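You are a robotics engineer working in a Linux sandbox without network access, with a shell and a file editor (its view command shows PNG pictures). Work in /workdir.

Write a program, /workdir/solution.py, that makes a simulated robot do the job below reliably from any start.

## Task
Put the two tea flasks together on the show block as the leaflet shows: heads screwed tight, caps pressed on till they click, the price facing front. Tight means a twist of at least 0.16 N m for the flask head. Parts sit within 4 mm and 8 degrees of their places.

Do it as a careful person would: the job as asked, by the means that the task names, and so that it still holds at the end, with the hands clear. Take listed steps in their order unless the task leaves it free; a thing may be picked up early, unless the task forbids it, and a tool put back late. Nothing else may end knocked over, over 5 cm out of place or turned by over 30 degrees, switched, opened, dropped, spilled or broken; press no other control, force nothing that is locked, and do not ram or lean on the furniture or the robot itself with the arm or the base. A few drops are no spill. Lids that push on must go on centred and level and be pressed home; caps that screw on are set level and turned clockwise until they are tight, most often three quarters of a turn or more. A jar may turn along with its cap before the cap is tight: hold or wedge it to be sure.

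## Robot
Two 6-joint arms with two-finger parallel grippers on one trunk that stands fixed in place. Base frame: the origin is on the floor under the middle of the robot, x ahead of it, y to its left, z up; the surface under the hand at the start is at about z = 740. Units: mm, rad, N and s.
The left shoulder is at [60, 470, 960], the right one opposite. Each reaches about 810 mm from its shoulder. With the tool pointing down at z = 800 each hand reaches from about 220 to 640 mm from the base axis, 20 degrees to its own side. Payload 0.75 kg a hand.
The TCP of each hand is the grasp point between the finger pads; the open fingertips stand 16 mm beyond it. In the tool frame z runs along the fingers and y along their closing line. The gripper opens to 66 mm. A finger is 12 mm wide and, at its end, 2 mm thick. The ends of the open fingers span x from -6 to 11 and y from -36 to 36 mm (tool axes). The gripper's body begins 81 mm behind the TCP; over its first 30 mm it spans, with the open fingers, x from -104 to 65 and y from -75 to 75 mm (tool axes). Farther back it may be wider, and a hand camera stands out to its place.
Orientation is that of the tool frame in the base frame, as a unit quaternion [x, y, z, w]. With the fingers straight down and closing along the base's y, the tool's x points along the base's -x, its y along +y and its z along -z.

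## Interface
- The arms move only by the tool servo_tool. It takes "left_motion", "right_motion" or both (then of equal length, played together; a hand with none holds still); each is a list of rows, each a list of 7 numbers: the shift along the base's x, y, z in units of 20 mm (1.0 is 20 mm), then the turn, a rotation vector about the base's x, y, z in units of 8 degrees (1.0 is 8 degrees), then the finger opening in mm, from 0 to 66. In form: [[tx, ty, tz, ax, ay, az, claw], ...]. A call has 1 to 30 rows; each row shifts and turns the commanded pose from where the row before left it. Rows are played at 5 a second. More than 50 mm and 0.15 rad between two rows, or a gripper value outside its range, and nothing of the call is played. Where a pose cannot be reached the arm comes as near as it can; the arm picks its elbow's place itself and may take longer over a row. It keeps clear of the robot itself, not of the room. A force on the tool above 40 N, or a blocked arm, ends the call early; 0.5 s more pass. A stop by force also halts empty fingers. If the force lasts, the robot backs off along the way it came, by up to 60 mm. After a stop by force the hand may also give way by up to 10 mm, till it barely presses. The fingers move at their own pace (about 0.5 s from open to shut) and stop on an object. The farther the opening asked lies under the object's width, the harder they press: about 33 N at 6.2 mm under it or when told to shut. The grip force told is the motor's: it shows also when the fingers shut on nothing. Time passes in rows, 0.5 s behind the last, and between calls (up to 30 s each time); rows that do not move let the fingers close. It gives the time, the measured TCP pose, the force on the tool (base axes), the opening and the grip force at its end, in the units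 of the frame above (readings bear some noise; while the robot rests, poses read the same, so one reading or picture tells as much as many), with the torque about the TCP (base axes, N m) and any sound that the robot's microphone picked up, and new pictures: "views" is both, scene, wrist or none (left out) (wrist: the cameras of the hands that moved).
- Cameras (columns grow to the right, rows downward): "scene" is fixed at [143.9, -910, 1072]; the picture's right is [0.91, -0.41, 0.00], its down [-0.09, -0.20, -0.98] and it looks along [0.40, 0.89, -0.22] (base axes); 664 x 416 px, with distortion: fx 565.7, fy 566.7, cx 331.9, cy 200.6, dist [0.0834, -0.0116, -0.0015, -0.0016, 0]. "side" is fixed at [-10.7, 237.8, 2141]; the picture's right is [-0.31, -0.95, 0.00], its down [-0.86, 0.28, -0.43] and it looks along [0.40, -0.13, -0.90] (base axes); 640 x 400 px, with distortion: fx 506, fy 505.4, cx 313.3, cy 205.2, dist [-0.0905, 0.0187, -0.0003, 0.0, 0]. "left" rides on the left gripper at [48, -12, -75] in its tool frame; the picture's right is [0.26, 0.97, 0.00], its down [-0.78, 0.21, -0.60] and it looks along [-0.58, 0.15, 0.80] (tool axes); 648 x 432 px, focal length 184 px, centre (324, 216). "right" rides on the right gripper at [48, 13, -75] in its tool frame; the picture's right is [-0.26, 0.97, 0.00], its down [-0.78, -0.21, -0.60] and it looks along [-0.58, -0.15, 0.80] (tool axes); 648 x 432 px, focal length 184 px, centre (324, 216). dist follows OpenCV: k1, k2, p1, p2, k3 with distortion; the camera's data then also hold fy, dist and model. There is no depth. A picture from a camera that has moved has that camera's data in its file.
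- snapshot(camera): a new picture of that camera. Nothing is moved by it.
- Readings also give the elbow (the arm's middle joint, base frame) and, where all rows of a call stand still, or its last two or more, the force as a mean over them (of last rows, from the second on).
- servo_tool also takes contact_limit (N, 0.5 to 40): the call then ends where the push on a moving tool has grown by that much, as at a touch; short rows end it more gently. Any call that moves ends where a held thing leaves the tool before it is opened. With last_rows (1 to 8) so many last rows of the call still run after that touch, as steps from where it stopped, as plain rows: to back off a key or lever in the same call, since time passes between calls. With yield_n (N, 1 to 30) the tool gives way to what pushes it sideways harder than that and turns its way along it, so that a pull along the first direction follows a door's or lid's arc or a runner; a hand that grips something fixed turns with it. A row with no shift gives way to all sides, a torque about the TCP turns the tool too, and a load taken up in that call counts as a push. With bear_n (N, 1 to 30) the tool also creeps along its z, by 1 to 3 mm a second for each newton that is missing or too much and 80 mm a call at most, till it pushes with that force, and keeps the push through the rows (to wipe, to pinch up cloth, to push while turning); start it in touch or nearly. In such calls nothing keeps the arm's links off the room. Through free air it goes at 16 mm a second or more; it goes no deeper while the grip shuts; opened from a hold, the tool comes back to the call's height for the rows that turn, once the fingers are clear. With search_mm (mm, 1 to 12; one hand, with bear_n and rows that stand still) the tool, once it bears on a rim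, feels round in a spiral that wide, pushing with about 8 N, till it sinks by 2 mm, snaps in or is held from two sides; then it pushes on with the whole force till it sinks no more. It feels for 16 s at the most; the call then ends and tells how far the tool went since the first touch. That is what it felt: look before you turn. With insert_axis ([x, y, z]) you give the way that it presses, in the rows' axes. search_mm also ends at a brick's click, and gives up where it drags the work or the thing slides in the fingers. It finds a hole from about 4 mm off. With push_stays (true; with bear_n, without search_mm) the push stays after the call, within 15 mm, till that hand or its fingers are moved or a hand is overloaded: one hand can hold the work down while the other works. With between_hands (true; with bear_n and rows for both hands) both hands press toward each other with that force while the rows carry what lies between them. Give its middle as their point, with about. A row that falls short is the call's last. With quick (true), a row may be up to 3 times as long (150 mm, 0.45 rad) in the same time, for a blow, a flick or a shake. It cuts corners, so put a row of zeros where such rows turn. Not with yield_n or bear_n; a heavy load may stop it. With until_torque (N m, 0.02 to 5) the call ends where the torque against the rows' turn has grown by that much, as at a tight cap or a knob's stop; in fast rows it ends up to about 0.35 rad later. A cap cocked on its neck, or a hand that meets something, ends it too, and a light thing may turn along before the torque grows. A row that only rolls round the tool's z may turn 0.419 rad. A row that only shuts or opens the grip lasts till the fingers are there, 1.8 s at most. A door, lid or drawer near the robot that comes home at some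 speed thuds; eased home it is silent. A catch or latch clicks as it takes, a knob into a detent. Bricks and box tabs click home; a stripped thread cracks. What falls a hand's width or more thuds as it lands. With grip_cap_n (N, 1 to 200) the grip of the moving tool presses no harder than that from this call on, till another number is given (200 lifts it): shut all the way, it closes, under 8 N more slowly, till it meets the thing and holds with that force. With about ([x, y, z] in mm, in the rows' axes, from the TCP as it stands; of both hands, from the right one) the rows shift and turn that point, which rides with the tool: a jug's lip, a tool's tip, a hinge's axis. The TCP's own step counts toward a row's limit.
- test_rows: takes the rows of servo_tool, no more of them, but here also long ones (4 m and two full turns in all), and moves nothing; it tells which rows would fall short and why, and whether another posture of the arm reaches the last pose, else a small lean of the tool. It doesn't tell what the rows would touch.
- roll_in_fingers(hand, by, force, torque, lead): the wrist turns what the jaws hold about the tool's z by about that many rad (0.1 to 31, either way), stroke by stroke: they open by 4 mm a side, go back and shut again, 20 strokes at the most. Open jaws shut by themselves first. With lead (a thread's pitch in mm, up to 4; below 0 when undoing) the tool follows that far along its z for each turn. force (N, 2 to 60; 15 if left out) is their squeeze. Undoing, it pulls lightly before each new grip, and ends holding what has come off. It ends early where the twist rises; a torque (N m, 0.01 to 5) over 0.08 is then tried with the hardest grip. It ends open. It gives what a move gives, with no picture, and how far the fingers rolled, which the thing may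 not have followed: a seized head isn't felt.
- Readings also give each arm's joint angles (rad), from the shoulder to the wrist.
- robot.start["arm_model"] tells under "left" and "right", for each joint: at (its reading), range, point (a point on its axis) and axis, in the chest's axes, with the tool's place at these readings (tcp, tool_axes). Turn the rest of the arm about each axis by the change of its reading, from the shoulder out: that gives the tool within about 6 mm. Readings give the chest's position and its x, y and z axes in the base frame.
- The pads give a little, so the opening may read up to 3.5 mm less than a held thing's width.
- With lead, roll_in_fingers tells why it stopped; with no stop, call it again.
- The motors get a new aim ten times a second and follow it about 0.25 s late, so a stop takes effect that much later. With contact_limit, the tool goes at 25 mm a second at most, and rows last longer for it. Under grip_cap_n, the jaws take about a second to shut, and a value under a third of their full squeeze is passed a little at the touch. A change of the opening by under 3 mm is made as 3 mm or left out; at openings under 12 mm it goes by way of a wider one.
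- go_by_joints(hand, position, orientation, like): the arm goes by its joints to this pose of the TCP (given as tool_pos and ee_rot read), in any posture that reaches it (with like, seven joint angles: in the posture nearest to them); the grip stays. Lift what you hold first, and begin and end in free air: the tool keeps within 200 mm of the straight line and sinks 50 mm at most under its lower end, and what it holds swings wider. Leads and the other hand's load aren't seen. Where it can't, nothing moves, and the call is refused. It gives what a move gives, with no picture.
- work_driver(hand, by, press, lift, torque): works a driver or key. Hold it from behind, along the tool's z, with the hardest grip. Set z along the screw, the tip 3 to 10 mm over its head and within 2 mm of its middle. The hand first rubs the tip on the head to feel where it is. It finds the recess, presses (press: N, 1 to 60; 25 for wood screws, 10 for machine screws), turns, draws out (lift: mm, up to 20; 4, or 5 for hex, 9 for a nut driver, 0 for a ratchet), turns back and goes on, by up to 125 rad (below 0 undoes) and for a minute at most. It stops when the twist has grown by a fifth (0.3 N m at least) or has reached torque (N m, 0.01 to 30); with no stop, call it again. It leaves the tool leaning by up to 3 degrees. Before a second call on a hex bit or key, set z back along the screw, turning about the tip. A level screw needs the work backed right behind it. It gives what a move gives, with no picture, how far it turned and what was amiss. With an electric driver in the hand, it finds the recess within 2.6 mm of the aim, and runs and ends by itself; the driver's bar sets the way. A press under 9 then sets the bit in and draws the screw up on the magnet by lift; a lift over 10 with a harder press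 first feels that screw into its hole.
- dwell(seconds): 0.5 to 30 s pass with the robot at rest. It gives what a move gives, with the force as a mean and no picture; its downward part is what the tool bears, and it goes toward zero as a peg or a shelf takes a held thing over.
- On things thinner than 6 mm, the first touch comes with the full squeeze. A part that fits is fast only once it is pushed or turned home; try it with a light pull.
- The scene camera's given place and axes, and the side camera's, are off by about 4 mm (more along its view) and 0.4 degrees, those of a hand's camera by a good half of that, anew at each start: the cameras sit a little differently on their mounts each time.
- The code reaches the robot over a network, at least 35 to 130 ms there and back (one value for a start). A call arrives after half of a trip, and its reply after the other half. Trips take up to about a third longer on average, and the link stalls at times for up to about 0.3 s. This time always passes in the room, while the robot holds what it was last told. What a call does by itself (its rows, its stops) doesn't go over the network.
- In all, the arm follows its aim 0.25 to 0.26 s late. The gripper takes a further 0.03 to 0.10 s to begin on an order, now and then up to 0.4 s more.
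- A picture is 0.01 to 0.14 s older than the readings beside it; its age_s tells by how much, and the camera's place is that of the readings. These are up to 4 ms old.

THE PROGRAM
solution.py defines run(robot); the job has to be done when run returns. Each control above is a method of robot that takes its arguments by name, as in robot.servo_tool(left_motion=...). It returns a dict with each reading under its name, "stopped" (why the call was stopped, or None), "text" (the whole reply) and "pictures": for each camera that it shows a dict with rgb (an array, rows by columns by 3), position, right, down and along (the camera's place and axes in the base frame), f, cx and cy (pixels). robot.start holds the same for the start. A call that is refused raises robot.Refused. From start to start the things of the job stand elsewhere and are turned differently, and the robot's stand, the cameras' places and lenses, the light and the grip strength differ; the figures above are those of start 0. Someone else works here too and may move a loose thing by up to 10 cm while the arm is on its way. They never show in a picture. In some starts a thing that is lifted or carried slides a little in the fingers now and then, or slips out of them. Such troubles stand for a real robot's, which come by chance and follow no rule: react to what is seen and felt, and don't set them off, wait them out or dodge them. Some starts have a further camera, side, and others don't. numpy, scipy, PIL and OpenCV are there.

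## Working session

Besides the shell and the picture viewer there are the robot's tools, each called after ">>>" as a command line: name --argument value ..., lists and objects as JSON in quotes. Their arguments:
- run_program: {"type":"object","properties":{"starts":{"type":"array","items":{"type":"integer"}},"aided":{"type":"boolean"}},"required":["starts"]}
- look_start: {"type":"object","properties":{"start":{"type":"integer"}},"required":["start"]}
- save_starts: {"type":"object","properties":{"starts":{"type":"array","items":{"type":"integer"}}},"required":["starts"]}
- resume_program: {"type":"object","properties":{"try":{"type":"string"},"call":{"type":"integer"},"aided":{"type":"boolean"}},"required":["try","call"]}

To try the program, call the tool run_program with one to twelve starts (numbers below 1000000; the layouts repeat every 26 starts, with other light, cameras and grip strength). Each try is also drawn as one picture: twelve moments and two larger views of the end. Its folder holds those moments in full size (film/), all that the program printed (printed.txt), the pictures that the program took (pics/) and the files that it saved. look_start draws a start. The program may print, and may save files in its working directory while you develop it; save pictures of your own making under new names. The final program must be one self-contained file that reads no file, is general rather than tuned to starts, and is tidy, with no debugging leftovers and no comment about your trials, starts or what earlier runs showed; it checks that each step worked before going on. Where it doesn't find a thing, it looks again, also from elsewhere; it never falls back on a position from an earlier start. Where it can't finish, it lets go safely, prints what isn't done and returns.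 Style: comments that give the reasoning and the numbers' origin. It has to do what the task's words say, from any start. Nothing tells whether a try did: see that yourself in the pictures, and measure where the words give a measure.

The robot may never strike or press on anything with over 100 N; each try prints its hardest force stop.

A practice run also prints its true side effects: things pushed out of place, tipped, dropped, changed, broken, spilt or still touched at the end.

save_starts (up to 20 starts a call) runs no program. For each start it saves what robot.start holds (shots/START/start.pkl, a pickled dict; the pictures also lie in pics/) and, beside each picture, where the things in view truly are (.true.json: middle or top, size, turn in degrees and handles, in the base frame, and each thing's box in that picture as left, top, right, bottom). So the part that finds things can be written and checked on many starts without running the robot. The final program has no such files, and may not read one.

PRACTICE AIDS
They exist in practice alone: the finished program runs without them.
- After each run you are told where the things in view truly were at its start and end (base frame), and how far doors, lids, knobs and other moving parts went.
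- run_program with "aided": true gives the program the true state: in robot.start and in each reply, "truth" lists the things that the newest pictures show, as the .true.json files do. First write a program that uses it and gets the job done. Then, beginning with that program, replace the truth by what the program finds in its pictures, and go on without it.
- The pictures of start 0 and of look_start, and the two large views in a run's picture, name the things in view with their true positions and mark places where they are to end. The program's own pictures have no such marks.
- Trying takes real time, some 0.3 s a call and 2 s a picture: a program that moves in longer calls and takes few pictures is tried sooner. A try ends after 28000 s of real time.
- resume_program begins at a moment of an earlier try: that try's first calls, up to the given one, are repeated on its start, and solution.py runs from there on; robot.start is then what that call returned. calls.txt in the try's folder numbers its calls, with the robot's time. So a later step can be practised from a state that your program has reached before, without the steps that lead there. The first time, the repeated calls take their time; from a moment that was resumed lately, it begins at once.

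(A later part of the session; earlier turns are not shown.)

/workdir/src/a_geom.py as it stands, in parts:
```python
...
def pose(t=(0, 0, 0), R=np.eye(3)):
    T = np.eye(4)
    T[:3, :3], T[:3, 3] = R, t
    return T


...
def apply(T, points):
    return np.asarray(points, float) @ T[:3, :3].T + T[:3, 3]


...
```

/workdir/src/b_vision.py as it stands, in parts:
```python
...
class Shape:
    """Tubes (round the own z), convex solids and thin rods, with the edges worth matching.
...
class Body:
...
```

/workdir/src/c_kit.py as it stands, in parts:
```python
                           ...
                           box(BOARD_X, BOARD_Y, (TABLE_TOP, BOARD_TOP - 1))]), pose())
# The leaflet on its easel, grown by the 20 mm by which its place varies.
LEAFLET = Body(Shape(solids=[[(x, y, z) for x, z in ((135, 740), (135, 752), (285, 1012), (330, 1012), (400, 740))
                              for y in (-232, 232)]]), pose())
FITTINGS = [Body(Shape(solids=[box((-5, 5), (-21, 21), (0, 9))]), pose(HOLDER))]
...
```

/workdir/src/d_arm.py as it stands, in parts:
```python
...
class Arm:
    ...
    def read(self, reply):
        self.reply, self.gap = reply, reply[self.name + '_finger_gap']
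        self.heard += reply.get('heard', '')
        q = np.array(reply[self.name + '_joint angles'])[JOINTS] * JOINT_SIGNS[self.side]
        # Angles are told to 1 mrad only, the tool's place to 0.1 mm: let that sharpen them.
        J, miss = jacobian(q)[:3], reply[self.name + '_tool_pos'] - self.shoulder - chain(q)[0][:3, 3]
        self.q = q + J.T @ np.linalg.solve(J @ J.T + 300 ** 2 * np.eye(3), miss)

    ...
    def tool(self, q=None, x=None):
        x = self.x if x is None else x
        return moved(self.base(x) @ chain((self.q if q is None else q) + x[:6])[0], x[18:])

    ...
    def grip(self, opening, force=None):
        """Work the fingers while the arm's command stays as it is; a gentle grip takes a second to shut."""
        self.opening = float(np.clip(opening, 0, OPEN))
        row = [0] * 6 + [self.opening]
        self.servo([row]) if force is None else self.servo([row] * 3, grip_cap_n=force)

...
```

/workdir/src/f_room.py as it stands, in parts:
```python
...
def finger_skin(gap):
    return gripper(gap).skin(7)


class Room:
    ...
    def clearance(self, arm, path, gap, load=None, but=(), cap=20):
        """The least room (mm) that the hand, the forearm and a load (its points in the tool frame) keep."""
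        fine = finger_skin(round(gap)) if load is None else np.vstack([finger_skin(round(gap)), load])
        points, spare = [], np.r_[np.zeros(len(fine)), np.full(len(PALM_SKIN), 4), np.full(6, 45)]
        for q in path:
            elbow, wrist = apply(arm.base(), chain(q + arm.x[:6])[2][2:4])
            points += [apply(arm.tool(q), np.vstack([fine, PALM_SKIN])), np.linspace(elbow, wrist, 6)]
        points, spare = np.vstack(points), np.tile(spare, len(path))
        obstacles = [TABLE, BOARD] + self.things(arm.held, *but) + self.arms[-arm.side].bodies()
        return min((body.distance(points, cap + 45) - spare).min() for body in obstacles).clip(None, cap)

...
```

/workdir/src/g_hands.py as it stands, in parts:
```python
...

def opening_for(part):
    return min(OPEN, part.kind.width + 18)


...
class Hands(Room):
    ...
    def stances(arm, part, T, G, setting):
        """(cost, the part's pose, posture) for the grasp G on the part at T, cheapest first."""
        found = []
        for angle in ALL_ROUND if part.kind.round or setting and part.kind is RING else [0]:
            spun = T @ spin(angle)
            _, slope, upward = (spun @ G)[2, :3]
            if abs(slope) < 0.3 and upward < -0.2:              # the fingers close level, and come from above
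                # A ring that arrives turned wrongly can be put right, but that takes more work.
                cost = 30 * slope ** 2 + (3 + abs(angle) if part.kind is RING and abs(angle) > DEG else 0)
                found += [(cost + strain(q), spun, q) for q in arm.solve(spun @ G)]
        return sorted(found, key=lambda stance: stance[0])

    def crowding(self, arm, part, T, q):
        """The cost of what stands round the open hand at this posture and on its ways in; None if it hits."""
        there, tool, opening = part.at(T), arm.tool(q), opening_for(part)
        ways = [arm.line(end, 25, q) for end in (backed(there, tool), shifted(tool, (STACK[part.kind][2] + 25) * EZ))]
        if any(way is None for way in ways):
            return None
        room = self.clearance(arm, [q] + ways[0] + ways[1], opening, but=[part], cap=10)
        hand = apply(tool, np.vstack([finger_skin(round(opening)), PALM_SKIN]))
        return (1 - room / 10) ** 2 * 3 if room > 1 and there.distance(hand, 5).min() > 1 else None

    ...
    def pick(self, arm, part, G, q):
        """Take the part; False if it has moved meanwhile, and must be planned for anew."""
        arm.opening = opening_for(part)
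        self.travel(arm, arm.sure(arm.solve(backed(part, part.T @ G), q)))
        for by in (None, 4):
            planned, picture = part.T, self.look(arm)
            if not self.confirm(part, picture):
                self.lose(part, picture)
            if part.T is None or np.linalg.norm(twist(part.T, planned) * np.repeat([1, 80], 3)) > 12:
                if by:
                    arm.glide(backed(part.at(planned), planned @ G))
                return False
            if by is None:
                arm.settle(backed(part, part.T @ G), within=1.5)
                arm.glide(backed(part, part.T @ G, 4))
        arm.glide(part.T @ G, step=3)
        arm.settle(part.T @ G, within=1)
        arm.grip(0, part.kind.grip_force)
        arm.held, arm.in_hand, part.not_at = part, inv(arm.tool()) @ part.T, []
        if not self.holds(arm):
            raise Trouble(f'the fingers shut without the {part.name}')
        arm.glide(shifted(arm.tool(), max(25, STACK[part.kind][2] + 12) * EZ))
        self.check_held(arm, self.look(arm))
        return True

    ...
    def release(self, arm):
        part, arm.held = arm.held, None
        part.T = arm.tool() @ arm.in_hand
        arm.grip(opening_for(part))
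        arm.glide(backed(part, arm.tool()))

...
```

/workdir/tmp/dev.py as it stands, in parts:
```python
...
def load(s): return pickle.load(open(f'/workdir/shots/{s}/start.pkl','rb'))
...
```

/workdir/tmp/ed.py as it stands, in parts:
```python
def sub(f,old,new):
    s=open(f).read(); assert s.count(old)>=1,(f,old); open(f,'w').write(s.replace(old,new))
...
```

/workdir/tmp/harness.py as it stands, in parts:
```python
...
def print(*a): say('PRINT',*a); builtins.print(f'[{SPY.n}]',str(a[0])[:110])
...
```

```bash
cd /workdir && cat src/h_job.py; cat tmp/harness.py; cat tmp/ed.py
```

```text
# ----------------------------------------------------------------------------
# The job.
# ----------------------------------------------------------------------------
FINGERTIPS = np.array([9.0, 0.0, 16.0])     # the corner of the shut fingers that touches first when they lean


class Job(Hands):
    def mate(self, part):
        return self.parts.get((STACK[part.kind][0], part.side))

    def goal(self, part):
        """Where the part belongs, by where its mate stands now. Loops point straight outward."""
        mate, height = self.mate(part), STACK[part.kind][1]
        foot = mate.T[:3, 3] if mate else apply(self.block, SEATS.get(part.side, SLOT))
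        return pose(foot + height * EZ, self.block[:3, :3]) @ spin(part.side * np.pi / 2)

    # -- putting a part in its place -------------------------------------------

    def find(self, part):
        """Look for a part whose whereabouts are not known; it may be in its place after all."""
        pictures = []
        for picture in self.tour(part.side or 1):
            pictures.append(picture)
            part.T = self.goal(part)
            if self.seated(part, picture, FOUND) or part.T is not None or self.spot(part, pictures[-4:], FOUND):
                return
        if not self.spot(part, pictures, LIKELY):
            part.not_at = []
            raise Trouble(f'the {part.name} is nowhere to be seen')

    def check_placed(self, arm, part, picture):
        """Sharpen the pose of a part in its place. Where one camera misses it, the other hand's is asked."""
        if not (self.confirm(part, picture) or self.confirm(part, self.look(self.arms[-arm.side]))):
            part.T, part.placed, part.finished = None, False, False
            raise Trouble(f'the {part.name} is not in its place')

    def fetch(self, part):
        """Take the part so that it can go to its place, or else move it to where it can be taken so."""
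        goal = self.goal(part)
        own = min(self.arms.values(), key=lambda arm: np.linalg.norm(arm.base()[:3, 3] - goal[:3, 3]))
        arms = [own, self.arms[-own.side]]
        for arm in arms:
            plan = self.plan(self.use(arm.side), part, goal) if arm is own or not part.side else None
            if plan:
                part.T = plan[1]
                self.pick(arm, part, plan[0], plan[2])
                return
        start = part.T
        for arm in arms:
            for rest in self.rests(part, [own, arm]):
                plan = self.plan(arm, part, rest)
                part.T = rest
                onward = plan and self.plan(own, part, goal)
                part.T = plan[1] if onward else start
                if onward:
                    if self.pick(self.use(arm.side), part, plan[0], plan[2]) and not self.set_down(arm, rest):
                        self.put_aside(arm)
                    return
        part.not_at.append(part.middle[:2])     # it may have been something else that was taken for it
        part.T = None
        raise Trouble(f'the {part.name} cannot be taken where it lies')

    def insert(self, arm):
        """Lower the held part into or onto its mate, by sight of both, and see that it sits."""
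        part = arm.held
        mate, depth = self.mate(part), STACK[part.kind][2]
        spun = self.hover(arm, self.goal(part), depth + 25)
        if spun is None:
            return self.put_aside(arm)

        def aim(height):
            return shifted(self.goal(part) @ spun, height * EZ) @ inv(arm.in_hand)

        def measure():
            picture = self.look(arm)
            self.check_held(arm, picture)
            if mate:
                self.check_placed(arm, mate, picture)

        def left_to_go():
            return apply(arm.tool(), arm.in_hand[:3, 3])[2] - self.goal(part)[2, 3]

        measure()
        arm.glide(aim(depth + 6), step=5)
        for _ in range(3):
            measure()
            if arm.near(aim(depth + 6), arm.in_hand[:3, 3], 0.9):
                break
            arm.settle(aim(depth + 6), arm.in_hand[:3, 3], 0.7)
        # The joints are so soft that a part which lands on the rim presses with a few newtons only.
        # The fingers on a strainer's rim would meet the neck, so that is let go just short of its seat.
        last = 2.5 if part.kind is STRAINER else -1.5
        for height in sorted({max(depth - 8, last), last}, reverse=True):
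            for _ in range(2):
                arm.glide(shifted(arm.tool(), (height - left_to_go()) * EZ), step=3, free=False)
                self.check_held(arm, self.look(arm))
                if left_to_go() < max(height, 0) + 3:
                    break
            else:
                raise Trouble(f'the {part.name} does not go in')
        self.release(arm)
        part.T = self.goal(part) @ spun
        if not self.seated(part, self.look(arm)):
            raise Trouble(f'the {part.name} does not sit right')

    def seated(self, part, picture, needed=0.35):
        """Whether the part is level, centred and down on its mate; if not, it is to be taken up again."""
        goal = self.goal(part)
        free = freedom((1.5, 1.5, 1.5), (2, 2, 0 if part.kind.round else 4))
        score, T = best_of(sightings_near(part, [picture], self.things(part), free, 4))
        off = T[:3, 3] - goal[:3, 3] if score > needed else None
        sits = off is not None and np.hypot(*off[:2]) < 3.7 and abs(off[2]) < 3 and lean(T) < 5 * DEG
        part.T = levelled(T, goal[2, 3]) if sits else None if off is None else T
        part.placed, part.finished = sits, sits and part.kind not in (RING, HEAD, CAP)
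        return sits

    # -- turning ---------------------------------------------------------------

    def turning_stance(self, arm, part, height, span):
        """(tilt, middle azimuth, span, postures) for strokes about the part's axis. Friction in a stretched
        arm reads as force and would trip the 40 N stop, so the wrist keeps nearer than for other work."""
        foot, options = pose(part.T[:3, 3]), []
        ahead = heading(foot[:3, 3] - arm.base()[:3, 3])
        for tilt, aside, share in itertools.product(range(35, 81, 5), (0, -12, 12, -24, 24), (1, 0.7, 0.45)):
            poses = [foot @ grasp(height, ahead + aside * DEG + a * share * span, tilt * DEG)
                     for a in np.linspace(0.5, -0.5, 9)]
            for path in filter(None, (arm.follow(poses, q) for q in arm.solve(poses[0]))):
                cost = max(strain(q, 548) for q in path) + 6 * (1 - share) + abs(aside) / 24
                options.append((cost, (tilt * DEG, ahead + aside * DEG, share * span, path)))
        for _, stance in sorted(options, key=lambda option: option[0]):
            if self.clearance(arm, stance[3][::2], OPEN, cap=5) > 1.5:
                return stance
        raise Trouble(f'the {arm.name} hand cannot turn the {part.name}')

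    def reach_round(self, arm, part, T, q):
        """Bring the open hand to the pose T at the part: round its axis if it is there already."""
        near = np.linalg.norm(apply(arm.tool(), PAD) - apply(T, PAD)) < 15
        path = arm.line(T, 20) if near else None
        if path and np.abs(path[-1] - arm.solve(T, q)).max() < 0.01:
            arm.play(path)
        else:
            if near:
                arm.glide(backed(part, arm.tool()))
            self.travel(arm, arm.sure(arm.solve(backed(part, T), q)))
            before = part.T
            self.check_placed(arm, part, self.look(arm))
            T = shifted(T, part.T[:3, 3] - before[:3, 3])
            arm.settle(backed(part, T), within=1.5)
            arm.glide(T)
        arm.settle(T, within=0.8)

    def stroke(self, arm, part, height, stance, angle, press):
        """Grip, turn clockwise by up to that angle while pressing down, and let go; gives the turn made."""
        tilt, middle, span, path = stance
        angle = np.clip(angle, -span, span)
        q = path[round((1 - angle / span) * 4)]
        arm.opening = OPEN
        self.reach_round(arm, part, pose(part.T[:3, 3]) @ grasp(height, middle + angle / 2, tilt), q)
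        arm.grip(0, 30)
        if arm.gap < 30:
            raise Trouble(f'the fingers shut without the {part.name}')
        start = arm.tool()
        try:
            if press:
                arm.play([arm.q] * (2 + press // 5), -press * EZ, free=False)
            # Turning about the seat's own axis lets the flask work its way to the middle.
            axis = part.T[:3, 3] + (apply(self.block, SEATS[part.side]) - part.T[:3, 3]).clip(-0.7, 0.7)
            end = shifted(turned(start, -angle * EZ, part.T[:3, 3]), (axis - part.T[:3, 3]) * [1, 1, 0])
            arm.glide(end, step=16, push=-press * EZ, free=False)
            if press:
                arm.play([arm.sure(arm.solve(end, arm.q))] * 3, free=False)
        finally:
            arm.grip(OPEN)
        return -twist(arm.tool(), start)[5]

    def see_loop(self, ring, picture):
        """Measure where the ring's loop points; False if it is not seen, as behind the flask."""
        loop, others = Part(LOOP, 0, 'yellow'), self.things(ring)
        foot = self.goal(ring)[:3, 3]
        poses = [pose(foot) @ spin(a * DEG) for a in range(0, 360, 4)]
        points = np.vstack([apply(T, LOOP.inside[:40]) for T in poses])
        yellow = picture.at(colour_votes(picture, 'yellow'), picture.project(points)) > 0.3
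        votes = (np.where(yellow, 1, -0.5) * picture.sees(points, others)).reshape(len(poses), -1).sum(1)
        others.append(Body(Shape(tubes=RING.shape.tubes), poses[0]))
        score, T = best_of(judge(loop.at(poses[k]), [picture], others, freedom((0.7, 0.7, 0.7), (0, 0, 4)), foot)
                           for k in np.argsort(-votes)[:4] if votes[k] > 8)
        if score > 0.35:
            ring.T = spun_like(pose(foot), T)
        return score > 0.35

    def loop_error(self, ring):
        """How far the loop has to turn clockwise to point outward."""
        return wrap(heading(ring.T[:3, 0]) - heading(self.goal(ring)[:3, 0]))

    def point_loop(self, arm, ring):
        """Turn the flask by its neck, and the ring with it, till the loop points outward."""
        flask, stance = self.mate(ring), None
        for _ in range(8):
            if abs(self.loop_error(ring)) < 4 * DEG:
                if stance:
                    arm.glide(backed(flask, arm.tool()))
                return
            stance = stance or self.turning_stance(arm, flask, 130.5, 60 * DEG)
            ring.T = ring.T @ spin(-self.stroke(arm, flask, 130.5, stance, self.loop_error(ring), 0))
            picture = self.look(arm)
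            self.confirm(flask, picture)
            self.see_loop(ring, picture)
        raise Trouble(f'the {ring.name} does not follow its flask')

    def screw(self, arm, head):
        """Screw the head tight, then go on turning, flask and all, till the loop points outward again.

        The other hand cannot reach this seat to hold the flask, so the turning hand wedges it down.
        The flask then slips on its boot at about 0.055 N m + 8.8 mm times the press: at 22 N and
        over, a loop that follows the hand shows that the head has borne well over 0.16 N m.
        """
        flask, ring = self.mate(head), self.parts[RING, head.side]
        light, hard = (self.turning_stance(arm, head, HEAD.grip_height, span * DEG) for span in (60, 26))
        seen, follows, press = True, False, 24
        mark, since = heading(ring.T[:3, 0]), 0
        for _ in range(50):
            error = self.loop_error(ring)
            if head.proofs >= 2 and seen and abs(error) < 3.5 * DEG:
                arm.glide(backed(head, arm.tool()))
                return
            proving = follows and seen and head.proofs < 2
            # Only ever clockwise, so as not to undo it; the last stroke aims a little short.
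            angle = error % (2 * np.pi) - DEG if head.proofs >= 2 and seen else np.pi
            try:
                turn = self.stroke(arm, head, HEAD.grip_height, hard if proving else light, angle,
                                   press if proving else 2 if head.proofs >= 2 else 8)
            except Stopped:
                turn, press = 0, max(press - 1, 20)
            since += turn
            picture = self.look(arm)
            self.confirm(flask, picture)
            head.T = pose(flask.T[:3, 3] + max(head.T[2, 3] - flask.T[2, 3] - turn / 2, HEAD_DOWN) * EZ)
            self.check_placed(arm, head, picture)
            seen = self.see_loop(ring, picture)
            if seen:
                followed = (mark - heading(ring.T[:3, 0]) + 0.3) % (2 * np.pi) - 0.3
                follows = follows or followed > 0.5 * since > 0.1
                head.proofs += proving and followed > 0.7 * turn > 0.1
                mark, since = heading(ring.T[:3, 0]), 0
        raise Trouble(f'the {head.name} does not get tight')

    # -- pressing --------------------------------------------------------------

    def click(self, arm, cap):
        """Press the cap's middle with the shut fingertips, harder and harder, till it is heard to click."""
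        ahead = heading(cap.T[:3, 3] - arm.base()[:3, 3])

        def touch(azimuth, tilt, over):
            return pose(cap.T[:3, 3]) @ grasp(CAP.height + over, azimuth, tilt, FINGERTIPS)

        stances = [(strain(q, 548) + tilt / 20, ahead + aside * DEG, tilt * DEG, q)
                   for tilt in range(30, 71, 5) for aside in (0, -15, 15, -30, 30)
                   for q in arm.solve(touch(ahead + aside * DEG, tilt * DEG, 0))]
        _, azimuth, tilt, q = arm.sure(min(stances, key=lambda stance: stance[0], default=None))
        arm.opening = OPEN
        self.travel(arm, arm.sure(arm.solve(touch(azimuth, tilt, 22), q)))
        self.check_placed(arm, cap, self.look(arm))
        arm.grip(0, 30)
        # The 40 N stop acts a quarter of a second late, so a brisk push gets some 20 N further.
        for forces, rows in ((range(12, 41, 4), 2), ([48], 5), ([62], 5)):
            arm.glide(touch(azimuth, tilt, 4))
            arm.settle(touch(azimuth, tilt, 4), FINGERTIPS, 0.8)
            arm.glide(touch(azimuth, tilt, -1), step=3, free=False)
            arm.heard, q = '', arm.q
            try:
                for force in forces:
                    if not clicked(arm):
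                        arm.play([q] * rows, -force * EZ, free=False)
                arm.play([q] * 4, free=False)
            except Stopped:
                pass
            arm.glide(touch(azimuth, tilt, 22))
            if clicked(arm):
                cap.T = shifted(cap.T, (CAP_DOWN - STACK[CAP][1]) * EZ)
                return
        raise Trouble(f'the {cap.name} does not click')

    # -- the whole of it -------------------------------------------------------

    def advance(self, part):
        holder = next((arm for arm in self.arms.values() if arm.held), None)
        if holder and holder.held is not part:
            self.put_aside(holder)
        elif holder:
            self.insert(holder)
        elif part.T is None:
            self.find(part)
        elif not part.placed:
            if part.kind is SIGN:
                self.travel(self.use(1), self.viewpoint(self.arms[1], *VIEWS[2]))
                self.watch_block(self.arms[1])
            self.fetch(part)
        else:
            {RING: self.point_loop, HEAD: self.screw, CAP: self.click}[part.kind](self.use(part.side), part)
            part.finished = True

    def recover(self):
        """Get the hands into free air after a setback, and forget the place of what has left the fingers."""
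        for arm in self.arms.values():
            if arm.held and not self.holds(arm):
                arm.held.T, arm.held = None, None
            if arm.held:
                if self.clearance(arm, [arm.q], arm.gap, apply(arm.in_hand, arm.held.kind.skin)) < 10:
                    arm.glide(shifted(arm.tool(), (STACK[arm.held.kind][2] + 12) * EZ))
            elif np.abs(arm.q - self.viewpoint(arm, *VIEWS[0])).max() > 0.1:
                if arm.gap > 5:
                    arm.grip(OPEN)
                arm.glide(backed(None, arm.tool(), 45))
                arm.opening = OPEN
                self.park(arm)
                arm.jump(self.viewpoint(arm, *VIEWS[0]))

    def work(self):
        self.survey()
        upset = False
        while part := next((p for p in self.parts.values() if not p.finished), None):
            if part.steps > 25:
                raise Trouble(f'the {part.name} failed again and again')
            part.steps += 1
            try:
                if upset:
                    upset = False
                    self.recover()
                self.advance(part)
            except Trouble as trouble:
                print(f'Trying again: {trouble}.')
                upset = True
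        for arm in self.arms.values():
            arm.opening = OPEN
            self.park(arm)


def clicked(arm):
    return 'snap' in arm.heard or 'click' in arm.heard
# dev harness: loads the sources, logs fits as pictures
import glob,pickle,time,sys,json,os,traceback,builtins
for _f in sorted(glob.glob('/workdir/src/[a-z]_*.py')): exec(compile(open(_f).read(),_f,'exec'))
np.set_printoptions(precision=1,suppress=True,linewidth=170)
NAMES={'flask boot':BOOT,'tea flask':FLASK,'carry ring':RING,'tea strainer':STRAINER,'flask head':HEAD,'spout cap':CAP,'price sign':SIGN}
class Spy:
    def __init__(s,robot,n=0): s.r=robot;s.start=robot.start;s.Refused=robot.Refused;s.n=n;s.log=[];s.truth=robot.start.get('truth');s.t=0;s.pics=0
    def __getattr__(s,name):
        def call(**k):
            r=getattr(s.r,name)(**k);s.n+=1;s.t=r.get('time_s',s.t);s.pics+=name=='snapshot'
            if r.get('truth'): s.truth=r['truth']
            s.log.append((s.n,name,k,{a:b for a,b in r.items() if a not in('pictures','text')}))
            odd=[(a,b) for a,b in r.items() if a not in s.start and 'allow a turn' not in a and 'mean force' not in a and 'stopped in' not in a and a not in('truth','taken','stops so far')]
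            if odd or r['stopped']: say('   !',name,r['stopped'],odd)
            return r
        return call
SPY=None;KIT=None;FITS={};BEST=(0,None)
LOG=open('dev.txt','w',buffering=1)
def say(*a): builtins.print(f'[{SPY.n} {SPY.t:.0f}s]',*a,file=LOG)
def print(*a): say('PRINT',*a); builtins.print(f'[{SPY.n}]',str(a[0])[:110])
def overlay(tag,pad=25):
    if BEST[1] is None or id(BEST[1]) not in FITS: return
    fit=FITS[id(BEST[1])][0];e=fit.edges[0];p=e.picture
    if not len(e.uv): return
    uv=p.project(apply(fit.move@inv(fit.placed),e.points))
    lo=np.maximum(uv.min(0)-pad,0).astype(int);hi=np.minimum(uv.max(0)+pad,p.size).astype(int);sc=min(4,420/max(hi-lo))
    im=p.rgb[lo[1]:hi[1],lo[0]:hi[0],::-1];im=np.clip(255*(im/max(np.percentile(im,98),60)*.85)**.7,0,255).astype(np.uint8)
    im=cv2.resize(im,None,fx=sc,fy=sc,interpolation=cv2.INTER_CUBIC)
    for (u,v),k in zip((uv-lo+.5)*sc,fit.supports[0]): cv2.circle(im,(int(u),int(v)),1,(255,0,255) if k>.3 else (0,0,255),-1)
    im=im[::-1,::-1].copy();cv2.putText(im,f'{SPY.n} {tag} {BEST[0]:.2f}',(3,14),0,.45,(0,255,255))
    os.makedirs('fits',exist_ok=True);cv2.imwrite(f'fits/{SPY.n:04d}_{len(os.listdir("fits")):03d}.jpg',im)
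_init=Fit.__init__
def _fi(s,pictures,bodies,others,about,free,stages=((6,False),(3,False)),start=None):
    global LAST
    _E=Edges.__init__;seen=[]
    def E(e,p,b,*a,**k): seen.append(b[0].T);_E(e,p,b,*a,**k)
    Edges.__init__=E
    try: _init(s,pictures,bodies,others,about,free,stages,start)
    finally: Edges.__init__=_E
    s.placed=seen[-1]@np.linalg.inv(bodies[0].T);LAST=s
Fit.__init__=_fi
_judge=judge;NJ=0
def judge(*a,**k):
    global NJ
    r=_judge(*a,**k);FITS[id(r[1])]=(LAST,r[1]);NJ+=1;return r
_best=best_of
def best_of(*a,**k):
    global BEST
    BEST=_best(*a,**k);return BEST
def true_of(part):
    if part is None or part.T is None: return ''
    c=apply(part.T,part.kind.height/2*EZ+(10.5*EX if part.kind is RING else 0))
    o=[(np.array(t['centre'])-KIT,t) for t in SPY.truth or [] if NAMES.get(t['name']) is part.kind]
    if not o: return f'at {c}'
    p,t=min(o,key=lambda x:np.linalg.norm(x[0]-c))
    return f"e-t {c-p} tilt {lean(part.T)/DEG:.0f}/{t['tilt']}"+(f" yaw {heading(part.T[:3,0])/DEG:.0f}/{t['yaw']:.0f}" if not part.kind.round else '')+f" z{t['foot_top_z'][0]:.0f}"
def watch(cls,name,after=None,before=None):
    f=getattr(cls,name)
    def g(s,*a,**k):
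        global NJ
        if before: before(s,*a,**k)
        n=SPY.n;r='raised';j=NJ
        try: r=f(s,*a,**k);return r
        finally:
            if after: after(s,r,(SPY.n-n,NJ-j),*a,**k)
    setattr(cls,name,g)
def sc(n): return f'{BEST[0]:.2f}/{n[1]}'
def _cl(s,r,n,part,*a,**k): overlay(part.name);say(' rest',part.name,r,sc(n),true_of(part))
def _se(s,r,n,part,*a,**k): overlay('seated');say(' seated',part.name,r,sc(n),BEST[1] is not None and (BEST[1][:3,3]-s.goal(part)[:3,3],round(lean(BEST[1])/DEG,1)),stack(part.side))
def _ch(s,r,n,arm,*a,**k): s.things();overlay('held');say(' held',r or '',sc(n),f'gap {arm.gap} pad',apply(inv(arm.in_hand),PAD),true_of(arm.held))
def _st(s,r,n,T,point=PAD,*a,**k): n[0] and say('  settle',n[0],apply(T,point)-apply(s.tool(),point),twist(T,s.tool())[3:]/DEG)
def _sl(s,r,n,ring,*a): overlay('loop');say(' loop',r,sc(n),true_of(ring))
def _sk(s,r,n,arm,part,height,stance,angle,press): say(f' stroke {min(angle,stance[2])/DEG:.0f} press {press} ->',r if r=='raised' else f'{r/DEG:.0f}','proofs',part.proofs)
def _ts(s,r,n,*a): say(' stance',r if r=='raised' else (np.array(r[:3])/DEG,r[3][0]*10))
def _pl(s,r,n,arm,part,goal): r and r!='raised' and say(' plan',arm.name,part.name,'to',goal[:3,3],f'tilt {np.arccos(-r[0][2,2])/DEG:.0f} world tilt {np.arccos(-(r[1]@r[0])[2,2])/DEG:.0f} az {heading((r[1]@r[0])[:3,1])/DEG-90:.0f}',r[2]*10)
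def _sp(s,r,n,part,*a): say(' spot',part.name,r,sc(n),true_of(part))
def _lk(s,r,n,arm,*a,**k):
    FITS.clear()
    if r!='raised' and (r.support<.5 or np.abs(arm.x[18:21]).max()>1.3): say("  look",f"{r.support:.2f}",arm.x[18:21])
def _adv(s,part): checkpoint(s);say('==',part.name,'placed' if part.placed else '',[a.name for a in s.arms.values() if a.held],'pics',SPY.pics)
watch(Room,'confirm',_cl);watch(Hands,'check_held',_ch);watch(Arm,'settle',_st);watch(Job,'seated',_se);watch(Job,'see_loop',_sl)
watch(Job,'stroke',_sk);watch(Job,'turning_stance',_ts);watch(Hands,'plan',_pl);watch(Room,'spot',_sp);watch(Room,'look',_lk);watch(Job,'advance',before=_adv)
watch(Room,'watch_block',lambda s,r,n,arm:say(' block',f'{LAST.support:.2f}',apply(s.block,(0,0,0)),heading(s.block[:3,0])/DEG,[(np.array(t['centre'])-KIT,t['yaw']) for t in SPY.truth or [] if t['name']=='show block']))
def checkpoint(job):
    st=dict(n=SPY.n,KIT=KIT,parts={p.name:{a:b for a,b in vars(p).items() if a not in('kind','shape')} for p in job.parts.values()},platform=job.platform.T,block=job.block,
      arms={k:{a:(b.name if isinstance(b,Part) else b) for a,b in vars(m).items() if a not in('robot','reply')} for k,m in job.arms.items()})
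    os.makedirs('ck',exist_ok=True);pickle.dump(st,open(f'ck/{SPY.n}.pkl','wb'))
def restore(robot,run,n):
    global SPY,KIT
    st=pickle.load(open(glob.glob(f'/workdir/runs/{run}*/ck/{n}.pkl')[0],'rb'));SPY=Spy(robot,st['n']);KIT=st['KIT'];job=Job(SPY,np.eye(4));by={p.name:p for p in job.parts.values()}
    for n,d in st['parts'].items(): vars(by[n]).update(d)
    job.platform.T=st['platform'];job.block=st['block']
    for k,d in st['arms'].items(): vars(job.arms[k]).update(d);job.arms[k].held=by.get(d['held'])
    job.survey=lambda:None
    return job
def begin(robot):
    global SPY,KIT
    SPY=Spy(robot)
    sg=[t for t in robot.start.get('truth',[]) if t['name']=='price sign']
    K=locate_kit(Picture(robot.start['pictures']['scene']))
    KIT=np.array([sg[0]['centre'][0]+147.5,sg[0]['centre'][1],0]) if sg else K[:3,3]
    return Job(SPY,K)
def guarded(f):
    def run(robot):
        try: f(robot);say('DONE',stack(1),'|',stack(-1))
        except Exception: traceback.print_exc(file=LOG);builtins.print(traceback.format_exc()[-400:])
        pickle.dump(SPY.log,open('log.pkl','wb'))
    return run
def stack(side):
    o=[]
    for t in SPY.truth or []:
        k=NAMES.get(t['name']);c=np.array(t['centre'])-KIT;s=SEATS.get(side,SLOT)
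        if k and np.hypot(c[0]-s[0],c[1]-s[1])<25: o.append((c[2],f"{k.name.split()[-1][:2]}({c[0]-s[0]:.0f},{c[1]-s[1]:.0f} z{t['foot_top_z'][0]:.0f} y{t['yaw']:.0f} t{t['tilt']})"))
    return ' '.join(s for _,s in sorted(o))
def sub(f,old,new):
    s=open(f).read(); assert s.count(old)>=1,(f,old); open(f,'w').write(s.replace(old,new))
def between(f,a,b,new):
    s=open(f).read(); i=s.index(a); j=s.index(b,i) if b else len(s); open(f,'w').write(s[:i]+new+s[j:])
A,B,C,D,E,F,G,H=['/workdir/src/'+n+'.py' for n in('a_geom','b_vision','c_kit','d_arm','e_find','f_room','g_hands','h_job')]
```

```bash
cd /workdir && cat tmp/t30.py tmp/t23.py tmp/t32.py; ls runs | tail -8; grep -n "==" runs/025_start26*/dev.txt | tail -12
```

```text
exec(open('/workdir/tmp/sv.py').read())
class R:
    Refused=KeyError
def layout(s):
    pics,th,K=survey(s); R.start=load(s%26); job=Job(R,pose(K))
    for a in job.arms.values(): a.q=job.viewpoint(a,*VIEWS[0]); a.gap=66
    for k,side,c,t in th:
        p=job.parts[k,side]
        if t['tilt']>45:
            sc,p.T=search(p,[x for x in pics if x.side==side and not x.__setattr__('other_arm',x.other) and not x.__setattr__('board',board_colour(x,[]))],[LEAFLET],[],np.linalg.norm(GRID-c[:2],axis=2)<30)
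        else:
            T=restings(k,c[:2]-(10.5*(k is RING),0),pose()); p.T=min(T,key=lambda T:abs(lean(T)/DEG-t['tilt']))
    job.K=K
    return job
def upto(job,part):
    for p in job.parts.values():
        if p is part: return
        p.T=job.goal(p);p.placed=True
def explain(job,p):
    arm=job.arms[p.side];goal=job.goal(p)
    print('K',job.K,p.name,'middle',p.middle,'axis',p.T[:3,2],'dist',np.linalg.norm(p.middle[:2]-arm.base()[:2,3]),'dir',heading(p.middle-arm.base()[:3,3])/DEG,'goal dist',np.linalg.norm(goal[:2,3]-arm.base()[:2,3]))
    for G in grasps(p):
        o=[]
        for T,setting in((p.T,False),(goal,True)):
            st=job.stances(arm,p,T,G,setting);b=job.best_stance(arm,p,st)
            o.append((len(st),round(st[0][0],1) if st else None,b and round(b[0],1)))
        print(round(np.arccos(-G[2,2])/DEG),*[' '.join(map(str,x)) for x in o],sep=' | ')
if sys.argv[0].endswith('t30.py'):
    job=layout(41);explain(job,job.parts[BOOT,1])
    for s in (34,36,48,47,50):
        job=layout(s)
        for p in job.parts.values():
            if lean(p.T)>1: a=job.arms[p.side];print(s,job.K,p.name,p.middle,p.T[:3,2],'dist',np.linalg.norm(p.middle[:2]-a.base()[:2,3]).round(),'dir',(heading(p.middle-a.base()[:3,3])/DEG).round(),'axis az',(heading(p.T[:3,2])/DEG).round())
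# offline: plans for all parts of some layouts
exec(open('/workdir/tmp/t30.py').read())
for s in [int(a) for a in sys.argv[1:]] or STARTS:
    job=layout(s); t0=time.time(); out=[]
    for p in job.parts.values():
        goal=job.goal(p); own=min(job.arms.values(),key=lambda arm:np.linalg.norm(arm.base()[:3,3]-goal[:3,3]))
        pl=job.plan(own,p,goal)
        if pl is None:
            out.append(f'{p.name} NO');start=p.T
            for k,rest in enumerate(job.rests(p,[own])):
                p.T=start;a=job.plan(own,p,rest);p.T=rest; b=a and job.plan(own,p,goal)
                if b: out.append(f'via#{k} {rest[:3,3].round()} {lean(rest)/DEG:.0f} az{heading(rest[:3,2])/DEG:.0f} t{np.arccos(-a[0][2,2])/DEG:.0f} then t{np.arccos(-b[0][2,2])/DEG:.0f}');break
        else:
            G=pl[0];x=''
            if p.kind is RING: st=job.best_stance(own,p,job.stances(own,p,goal,G,True)); x=f'@{wrap(heading(st[1][:3,0])-heading(goal[:3,0]))/DEG:.0f}'
            out.append(f'{p.kind.name.split()[-1][:2]}{np.arccos(-G[2,2])/DEG:.0f}{x}')
        p.T=goal
        if p.kind is HEAD:
            for span in (60,26):
                try: st=job.turning_stance(own,p,14,span*DEG); out.append(f'[{st[0]/DEG:.0f},{wrap(st[1]-heading(goal[:3,3]-own.base()[:3,3]))/DEG:.0f},{st[2]/DEG:.0f}]')
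                except Trouble: out.append('[NO]')
    print(s,f'{time.time()-t0:.0f}s',' '.join(out),flush=True)
exec(open('/workdir/tmp/t30.py').read())
for s,side in ((34,1),(36,-1)):
  job=layout(s);p=job.parts[STRAINER,side];upto(job,p);arm=job.arms[side]
  print([(o.name,o.middle.round()) for o in job.parts.values() if o.side==side and not o.placed])
  names={id(TABLE):'table',id(BOARD):'board',id(LEAFLET):'leaflet'}
  for G in grasps(p):
    st=job.stances(arm,p,p.T,G,False)
    if st and st[0][0]<8:
      for c,T,q in st[:3]:
        tool=arm.tool(q);o=[]
        for nm,sk in(('finger',finger_skin(58)),('palm',PALM_SKIN)):
            for b in [TABLE,BOARD]+job.things(p):
                d=b.distance(apply(tool,sk),20)
                if d.min()<9: o.append((nm,getattr(b,'name',names.get(id(b))),d.min().round(1),sk[d.argmin()].round()))
        print(apply(G,PAD)[2].round(),round(np.arccos(-G[2,2])/DEG),round(c,1),'slope',tool[2,1].round(2),*[' '.join(map(str,x)) for x in o],sep=' | ')
021_start26
021_start27
022_start26
022_start27
023_start26
024_start26
025_start26
025_start27
199:[280 499s] == right flask  [] pics 96
201:[280 499s] == right flask  [] pics 96
203:[280 499s] == right flask  [] pics 96
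205:[280 499s] == right flask  [] pics 96
207:[280 499s] == right flask  [] pics 96
209:[280 499s] == right flask  [] pics 96
211:[280 499s] == right flask  [] pics 96
213:[280 499s] == right flask  [] pics 96
215:[280 499s] == right flask  [] pics 96
217:[280 499s] == right flask  [] pics 96
219:[280 499s] == right flask  [] pics 96
221:[280 499s] == right flask  [] pics 96
```

```bash
cd /workdir && cat > tmp/e1.py <<'EOF'
exec(open('/workdir/tmp/ed.py').read())
sub(G,"""                cost = 30 * slope ** 2 + (3 + abs(angle) if part.kind is RING and abs(angle) > DEG else 0)
""","""                cost = 30 * slope ** 2 + (3 + abs(angle) if part.kind is RING and abs(angle) > DEG else 0)
                cost += max(np.arccos(-upward) / DEG - 40, 0) / 20      # a flat hand's camera sees little of the board
""")
sub(G,"""def opening_for(part):
    return min(OPEN, part.kind.width + 18)
""","""def opening_for(part, tool):
    \"\"\"The opening that leaves 9 mm on either side of the part where the pads are.\"\"\"
    height = apply(inv(part.T) @ tool, PAD)[2]
    widths = [2 * outer for _, outer, low, high in part.shape.tubes if low - 12 < height < high + 12]
    return min(OPEN, max(widths, default=part.kind.width) + 18)
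""")
sub(G,"there, tool, opening = part.at(T), arm.tool(q), opening_for(part)\n","there, tool = part.at(T), arm.tool(q)\n        opening = opening_for(there, tool)\n")
sub(G,"arm.opening = opening_for(part)\n","arm.opening = opening_for(part, part.T @ G)\n")
sub(G,"arm.grip(opening_for(part))","arm.grip(opening_for(part, arm.tool()))")
sub(C,"""# The leaflet on its easel, grown by the 20 mm by which its place varies.
LEAFLET = Body(Shape(solids=[[(x, y, z) for x, z in ((135, 740), (135, 752), (285, 1012), (330, 1012), (400, 740))
                              for y in (-232, 232)]]), pose())""","""# The leaflet on its easel, grown by the 16 mm by which its place varies.
LEAFLET = Body(Shape(solids=[[(x, y, z) for x, z in ((143, 740), (143, 752), (290, 1012), (330, 1012), (400, 740))
                              for y in (-228, 228)]]), pose())""")
sub(F,"np.full(len(PALM_SKIN), 4)","np.full(len(PALM_SKIN), 3)")
EOF
python3 tmp/e1.py
python3 - <<'EOF'
import json,glob,numpy as np
for s in range(26,52):
    fs=glob.glob(f'/workdir/shots/{s}/pics/*.true.json')+glob.glob(f'/workdir/shots/{s%26}/pics/*.true.json')
    seen={}
    for f in fs:
        d=json.load(open(f)); d=d if isinstance(d,list) else d.get('things',d)
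        for t in d: seen[t['name']]=t
    if 'price sign' in seen:
        sg=seen['price sign']; K=np.array([sg['centre'][0]+147.5,sg['centre'][1],0])
        print(s,K,[(n,(np.array(t['centre'])-K).round(),t.get('size'),t.get('yaw')) for n,t in seen.items() if 'leaf' in n or 'easel' in n or 'stand' in n[-5:]])
EOF
```

```text
26 [575.5   0.    0. ] []
27 [575.5 -50.    0. ] []
28 [575.5   0.    0. ] []
29 [575.5 -50.    0. ] []
30 [575.5 -50.    0. ] []
31 [575.5 -50.    0. ] []
32 [575.5  50.    0. ] []
33 [575.5 -50.    0. ] []
34 [575.5 -50.    0. ] []
35 [575.5 -50.    0. ] []
36 [575.5 -50.    0. ] []
37 [575.5  50.    0. ] []
38 [575.5 -50.    0. ] []
39 [575.5 -50.    0. ] []
40 [575.5  50.    0. ] []
41 [625.5 -50.    0. ] []
42 [575.5 -50.    0. ] []
43 [575.5  50.    0. ] []
44 [575.5 -50.    0. ] []
45 [575.5   0.    0. ] []
46 [625.5 -50.    0. ] []
47 [575.5   0.    0. ] []
48 [575.5  50.    0. ] []
49 [575.5 -50.    0. ] []
50 [575.5  50.    0. ] []
51 [575.5  50.    0. ] []
```

```bash
cd /workdir && timeout 550 python3 tmp/t23.py 26 27 34 36 41 48
```

```text
26 15s bo40 bo40 fl35 fl35 ri35@0 ri35@0 st35 st35 he35 [50,0,60] [45,0,26] he35 [50,0,60] [45,0,26] ca40 ca40 si45
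27 15s bo40 bo25 fl40 fl25 ri40@0 ri25@0 st45 st25 he45 [80,0,60] [80,0,26] he30 [40,0,60] [35,0,26] ca45 ca40 si25
34 17s bo40 bo40 fl40 fl25 ri40@0 ri25@0 left strainer NO via#5 [-252.  138.  756.] 86 az60 t130 then t50 st30 he45 [80,0,60] [80,0,26] he30 [40,0,60] [35,0,26] ca45 ca40 si25
36 27s bo40 bo25 fl40 fl25 ri40@0 ri25@0 st45 right strainer NO he45 [80,0,60] [80,0,26] he30 [40,0,60] [35,0,26] ca45 ca40 si25
41 13s bo55 bo35 fl55 fl35 ri55@-130 ri45@40 st60 st40 he55 [80,0,42] [80,0,26] he40 [80,0,60] [80,0,26] ca55 ca45 si40
48 17s bo25 bo40 fl25 fl40 ri25@0 ri40@0 left strainer NO via#5 [-272.   18.  756.] 86 az60 t130 then t45 st45 he30 [40,0,60] [35,0,26] he45 [80,0,60] [80,0,26] ca40 ca45 si25/workdir/src/g_hands.py:53: RuntimeWarning: invalid value encountered in arccos
  cost += max(np.arccos(-upward) / DEG - 40, 0) / 20      # a flat hand's camera sees little of the board
```

```bash
cd /workdir && python3 - <<'EOF'
exec(open('/workdir/tmp/ed.py').read())
sub(G,"cost += max(np.arccos(-upward) / DEG - 40, 0) / 20      # a flat hand's camera sees little of the board","cost += 3.5 * max(upward + np.cos(40 * DEG), 0)     # a flat hand's camera sees little of the board")
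sub('/workdir/tmp/t32.py',"finger_skin(58)","finger_skin(round(opening_for(p.at(T),tool)))")
sub('/workdir/tmp/t32.py',"((34,1),(36,-1))","((36,-1),)")
EOF
python3 tmp/t32.py 2>&1 | cut -c1-260 | head -40
```

```text
[('right strainer', array([ 194., -262.,  758.])), ('right head', array([  68., -380.,  766.])), ('right cap', array([-102., -370.,  757.]))]
15.0 | 130 | 2.9 | slope | 0.17 | finger table 2.5 [ 10. -28.  16.] | finger leaflet -3.7 [  5.  41. -17.]
15.0 | 130 | 9.5 | slope | 0.0 | finger table 7.2 [ 10. -28.  16.] | finger leaflet -7.6 [  5.  41. -17.]
15.0 | 130 | 12.2 | slope | 0.0 | finger table 7.2 [ 10. -28.  16.] | finger leaflet -7.6 [  5.  41. -17.]
15.0 | 135 | 2.3 | slope | 0.0 | finger table 7.4 [ 10. -28.  16.] | finger leaflet -7.6 [  5.  41. -17.] | palm board 9.0 [ 68. -28. -68.]
15.0 | 135 | 3.2 | slope | 0.17 | finger table 2.7 [ 10. -28.  16.] | finger board 7.6 [ 20. -38. -18.] | finger leaflet -4.1 [ 15.  41. -15.] | palm table 5.0 [ 68. -28. -68.] | palm board 4.0 [ 68. -28. -68.]
15.0 | 135 | 4.3 | slope | 0.0 | finger table 7.4 [ 10. -28.  16.] | finger leaflet -7.6 [  5.  41. -17.] | palm board 9.0 [ 68. -28. -68.]
15.0 | 140 | 2.3 | slope | 0.0 | finger table 7.6 [ 10. -28.  16.] | finger leaflet -7.6 [  5.  41. -17.] | palm table 1.3 [ 68. -28. -68.] | palm board 0.3 [ 68. -28. -68.]
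15.0 | 140 | 3.1 | slope | 0.0 | finger table 7.6 [ 10. -28.  16.] | finger leaflet -7.6 [  5.  41. -17.] | palm table 1.3 [ 68. -28. -68.] | palm board 0.3 [ 68. -28. -68.]
15.0 | 140 | 6.6 | slope | 0.17 | finger table 2.9 [ 10. -28.  16.] | finger board 6.2 [ 23. -29. -23.] | finger leaflet -4.8 [ 15.  41. -15.] | palm table -3.5 [ 68. -28. -68.] | palm board 1.0 [ 68.   4. -68.]
15.0 | 145 | 2.6 | slope | 0.0 | finger table 7.9 [ 10. -28.  16.] | finger board 8.0 [ 20. -38. -18.] | finger leaflet -7.6 [  5.  41. -17.] | palm table -2.0 [ 68.  28. -73.] | palm board 0.9 [ 68.  -4. -86.]
15.0 | 145 | 3.2 | slope | 0.0 | finger table 7.9 [ 10. -28.  16.] | finger board 8.0 [ 20. -38. -18.] | finger leaflet -7.6 [  5.  41. -17.] | palm table -2.0 [ 68.  28. -73.] | palm board 0.9 [ 68.  -4. -86.]
15.0 | 145 | 4.5 | slope | 0.17 | finger table 3.2 [ 10. -28.  16.] | finger board 3.0 [ 24. -32. -25.] | finger leaflet -5.4 [ 15.  41. -15.] | palm table -5.0 [ 68. -28. -68.] | palm board 0.0 [ 68.  28. -73.]
15.0 | 150 | 2.8 | slope | 0.17 | finger table 0.6 [ 25. -42. -31.] | finger board -0.4 [ 25. -42. -31.] | finger leaflet -5.8 [ 15.  41. -15.] | palm table -13.3 [ 68. -28. -68.] | palm board 0.3 [ 53. -28. -87.]
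15.0 | 150 | 3.0 | slope | 0.0 | finger table 6.0 [ 23. -29. -23.] | finger board 5.0 [ 23. -29. -23.] | finger leaflet -7.6 [  5.  41. -17.] | palm table -8.7 [ 68. -28. -68.] | palm board 2.2 [  68.   28. -100.]
15.0 | 150 | 4.6 | slope | 0.0 | finger table 6.0 [ 23. -29. -23.] | finger board 5.0 [ 23. -29. -23.] | finger leaflet -7.6 [  5.  41. -17.] | palm table -8.7 [ 68. -28. -68.] | palm board 2.2 [  68.   28. -100.]
15.0 | 155 | 5.4 | slope | 0.17 | finger table -3.2 [ 32. -40. -50.] | finger board -0.4 [ 27. -52. -53.] | finger leaflet -6.2 [ 15.  41. -15.] | palm table -21.4 [ 68. -28. -68.] | palm board 0.1 [ 32. -75. -81.]
15.0 | 155 | 6.6 | slope | 0.0 | finger table 2.9 [ 23. -29. -23.] | finger board 1.9 [ 24. -32. -25.] | finger leaflet -7.6 [  5.  41. -17.] | palm table -17.0 [ 68. -28. -68.] | palm board 1.3 [  52.    4. -100.]
15.0 | 155 | 8.8 | slope | 0.0 | finger table 2.9 [ 23. -29. -23.] | finger board 1.9 [ 24. -32. -25.] | finger leaflet -7.6 [  5.  41. -17.] | palm table -17.0 [ 68. -28. -68.] | palm board 1.3 [  52.    4. -100.]
```

>>> look_start --start 36

```text
time_s: 0.0
left_tool_pos: [263.7, 121.4, 1081.0]
left_ee_rot: [0.001, 1.0, 0.005, -0.003]
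left_contact_force: [0.0, 0.3, -0.4]
left_torque: [0.03, 0.04, 0.0]
left_finger_gap: 66.0
left_grip_force: 0.1
left_joint angles: [1.042, 0.166, 0.0, 1.288, 0.0, 1.7, 1.04]
left_elbow: [115.0, 376.1, 1246.0]
right_tool_pos: [327.8, -133.3, 988.5]
right_ee_rot: [-0.001, 1.0, -0.005, -0.003]
right_contact_force: [0.8, 0.1, 0.3]
right_torque: [-0.04, -0.01, 0.01]
right_finger_gap: 66.0
right_grip_force: 0.0
right_joint angles: [0.899, 0.265, 0.0, 1.457, 0.0, 1.431, 0.897]
right_elbow: [145.0, -363.0, 1234.0]
chest position: [0.1, 0.3, 959.9]
chest axes: [[1.0, 0.0, 0.0], [0.0, 1.0, 0.0], [0.0, 0.0, 1.0]]
pictures: runs/026_start36/pics/000_scene.png, runs/026_start36/pics/000_right.png, runs/026_start36/pics/000_left.png, runs/026_start36/pics/000_side.png
```

View /workdir/runs/026_start36/pics/000_scene.png

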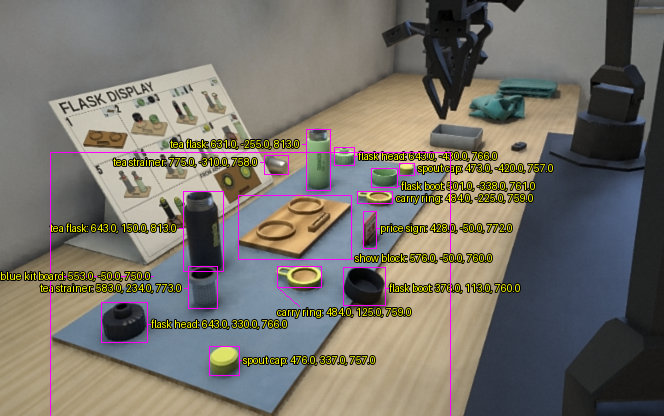

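View /workdir/runs/026_start36/pics/000_side.png

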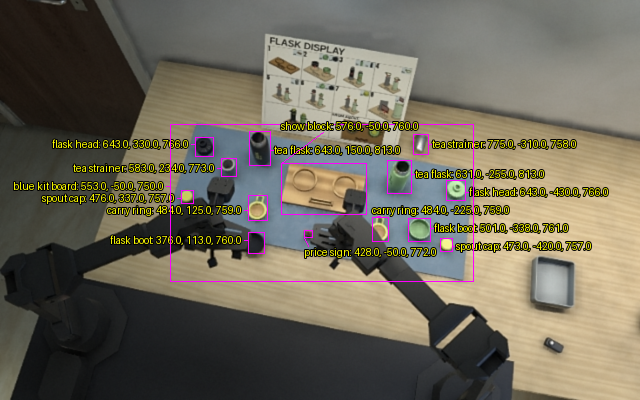

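```bash
cd /workdir && cat tmp/sv.py; cat tmp/dev.py | head -60
```

```text
exec(open('/workdir/tmp/dev.py').read())
NAMES={'flask boot':BOOT,'tea flask':FLASK,'carry ring':RING,'tea strainer':STRAINER,'flask head':HEAD,'spout cap':CAP,'price sign':SIGN}
SURVEYS=sorted(glob.glob('/workdir/runs/019_*/survey.pkl')+glob.glob('/workdir/runs/020_*/survey.pkl'),key=lambda f:int(f.split('start')[1].split('/')[0]))
def survey(s):
    d=pickle.load(open([f for f in SURVEYS if f'start{s}/' in f][0],'rb')); pics=[]
    for v in d['views']:
        p=Picture.__new__(Picture); p.rgb=v['rgb'].astype(np.float32); p.log=np.log(p.rgb+12); p.T=v['T']; p.f=v['f']; p.centre=v['centre']; p.dist=None; p.size=np.array(p.rgb.shape[1::-1])
        side=v['side']; seat=pose((47.7,-12.7*side,-75.45),Rotation.from_euler('ZYX',[90-14.85*side,0,-36.65],degrees=True).as_matrix())
        mount=seat@moved(np.eye(4),v['x'][12:18])
        p.screens=[Body(finger_screen(v['gap']),inv(mount))]; p.side=side
        p.other=[Body(sh,T) for sh,T in zip([LINK,LINK,PALM,gripper(66)],v['other'])]
        p.other_arm=p.other; pics.append(p)
    th=[]
    for t in d['truth']:
        k=NAMES.get(t['name'])
        if k:
            c=np.array(t['centre'])-d['KIT']; th.append((k,0 if k is SIGN else int(np.sign(c[1])),c,t))
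    return pics,th,d['KIT']
STARTS=[int(f.split('start')[1].split('/')[0]) for f in SURVEYS]
if __name__=='__main__' and sys.argv[0].endswith('sv.py'):
    pics,th,_=survey(int(sys.argv[1]))
    grid([show(p,gain=1) for p in pics[4*int(sys.argv[2]):][:4]],2)
import glob,pickle,time,sys,json
for _f in sorted(glob.glob('/workdir/src/[a-z]_*.py')): exec(compile(open(_f).read(),_f,'exec'))
np.set_printoptions(precision=2,suppress=True,linewidth=170)
def load(s): return pickle.load(open(f'/workdir/shots/{s}/start.pkl','rb'))
def truth(s):
    th={}
    for f in glob.glob(f'/workdir/shots/{s}/pics/*.true.json'):
        for t in json.load(open(f))['things']: th[(t['name'],tuple(t['centre']))]=t
    return list(th.values())
def show(pic,bodies=(),others=(),sc=1,crop=None,rot180=None,text='',gain=None,about=None,w=80):
    im=pic.rgb[...,::-1]; gain=gain or 200/np.percentile(im,97)
    im=cv2.resize(np.clip(255*(im*gain/255)**.8,0,255).astype(np.uint8),None,fx=sc,fy=sc,interpolation=cv2.INTER_CUBIC)
    if len(bodies):
        e=Edges(pic,bodies,others,3); s=e.support()
        for (u,v),k in zip(e.uv,s): cv2.circle(im,(int((u+.5)*sc),int((v+.5)*sc)),1 if sc>1.9 else 0,(255,0,255) if k>.3 else (0,0,255),-1)
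    if about is not None:
        u,v=pic.project(np.array(about,float)).clip(w,pic.size-w).astype(int); crop=(u-w,v-w,u+w,v+w)
    if crop: im=im[int(crop[1]*sc):int(crop[3]*sc),int(crop[0]*sc):int(crop[2]*sc)]
    if rot180 is None: rot180=pic.dist is None
    im=(im[::-1,::-1] if rot180 else im).copy()
    cv2.putText(im,str(text),(3,14),0,.45,(0,255,255)); return im
def grid(ims,cols,f='/workdir/tmp/m.png'):
    H=max(i.shape[0] for i in ims);W=max(i.shape[1] for i in ims)
    m=np.zeros((H*((len(ims)+cols-1)//cols),W*cols,3),np.uint8)
    for k,i in enumerate(ims): m[k//cols*H:k//cols*H+i.shape[0],k%cols*W:k%cols*W+i.shape[1]]=i
    cv2.imwrite(f,m)
def toolpose(r,h): return pose(r[h+'_tool_pos'],Rotation.from_quat(r[h+'_ee_rot']).as_matrix())
def run_pic(run,n):
    d=glob.glob(f'/workdir/runs/{run}*')[0]
    ns=[int(l.split()[0]) for l in open(d+'/calls.txt') if 'snapshot' in l]
    fs=sorted([f for f in glob.glob(d+'/pics/*.png') if not f.split('/')[-1].startswith('000')],key=lambda f:int(f.split('/')[-1].split('_')[0]))
    f=fs[ns.index(n)-len(ns)]; j=json.load(open(f[:-4]+'.json')); j['rgb']=cv2.imread(f)[...,::-1]
    return j
```

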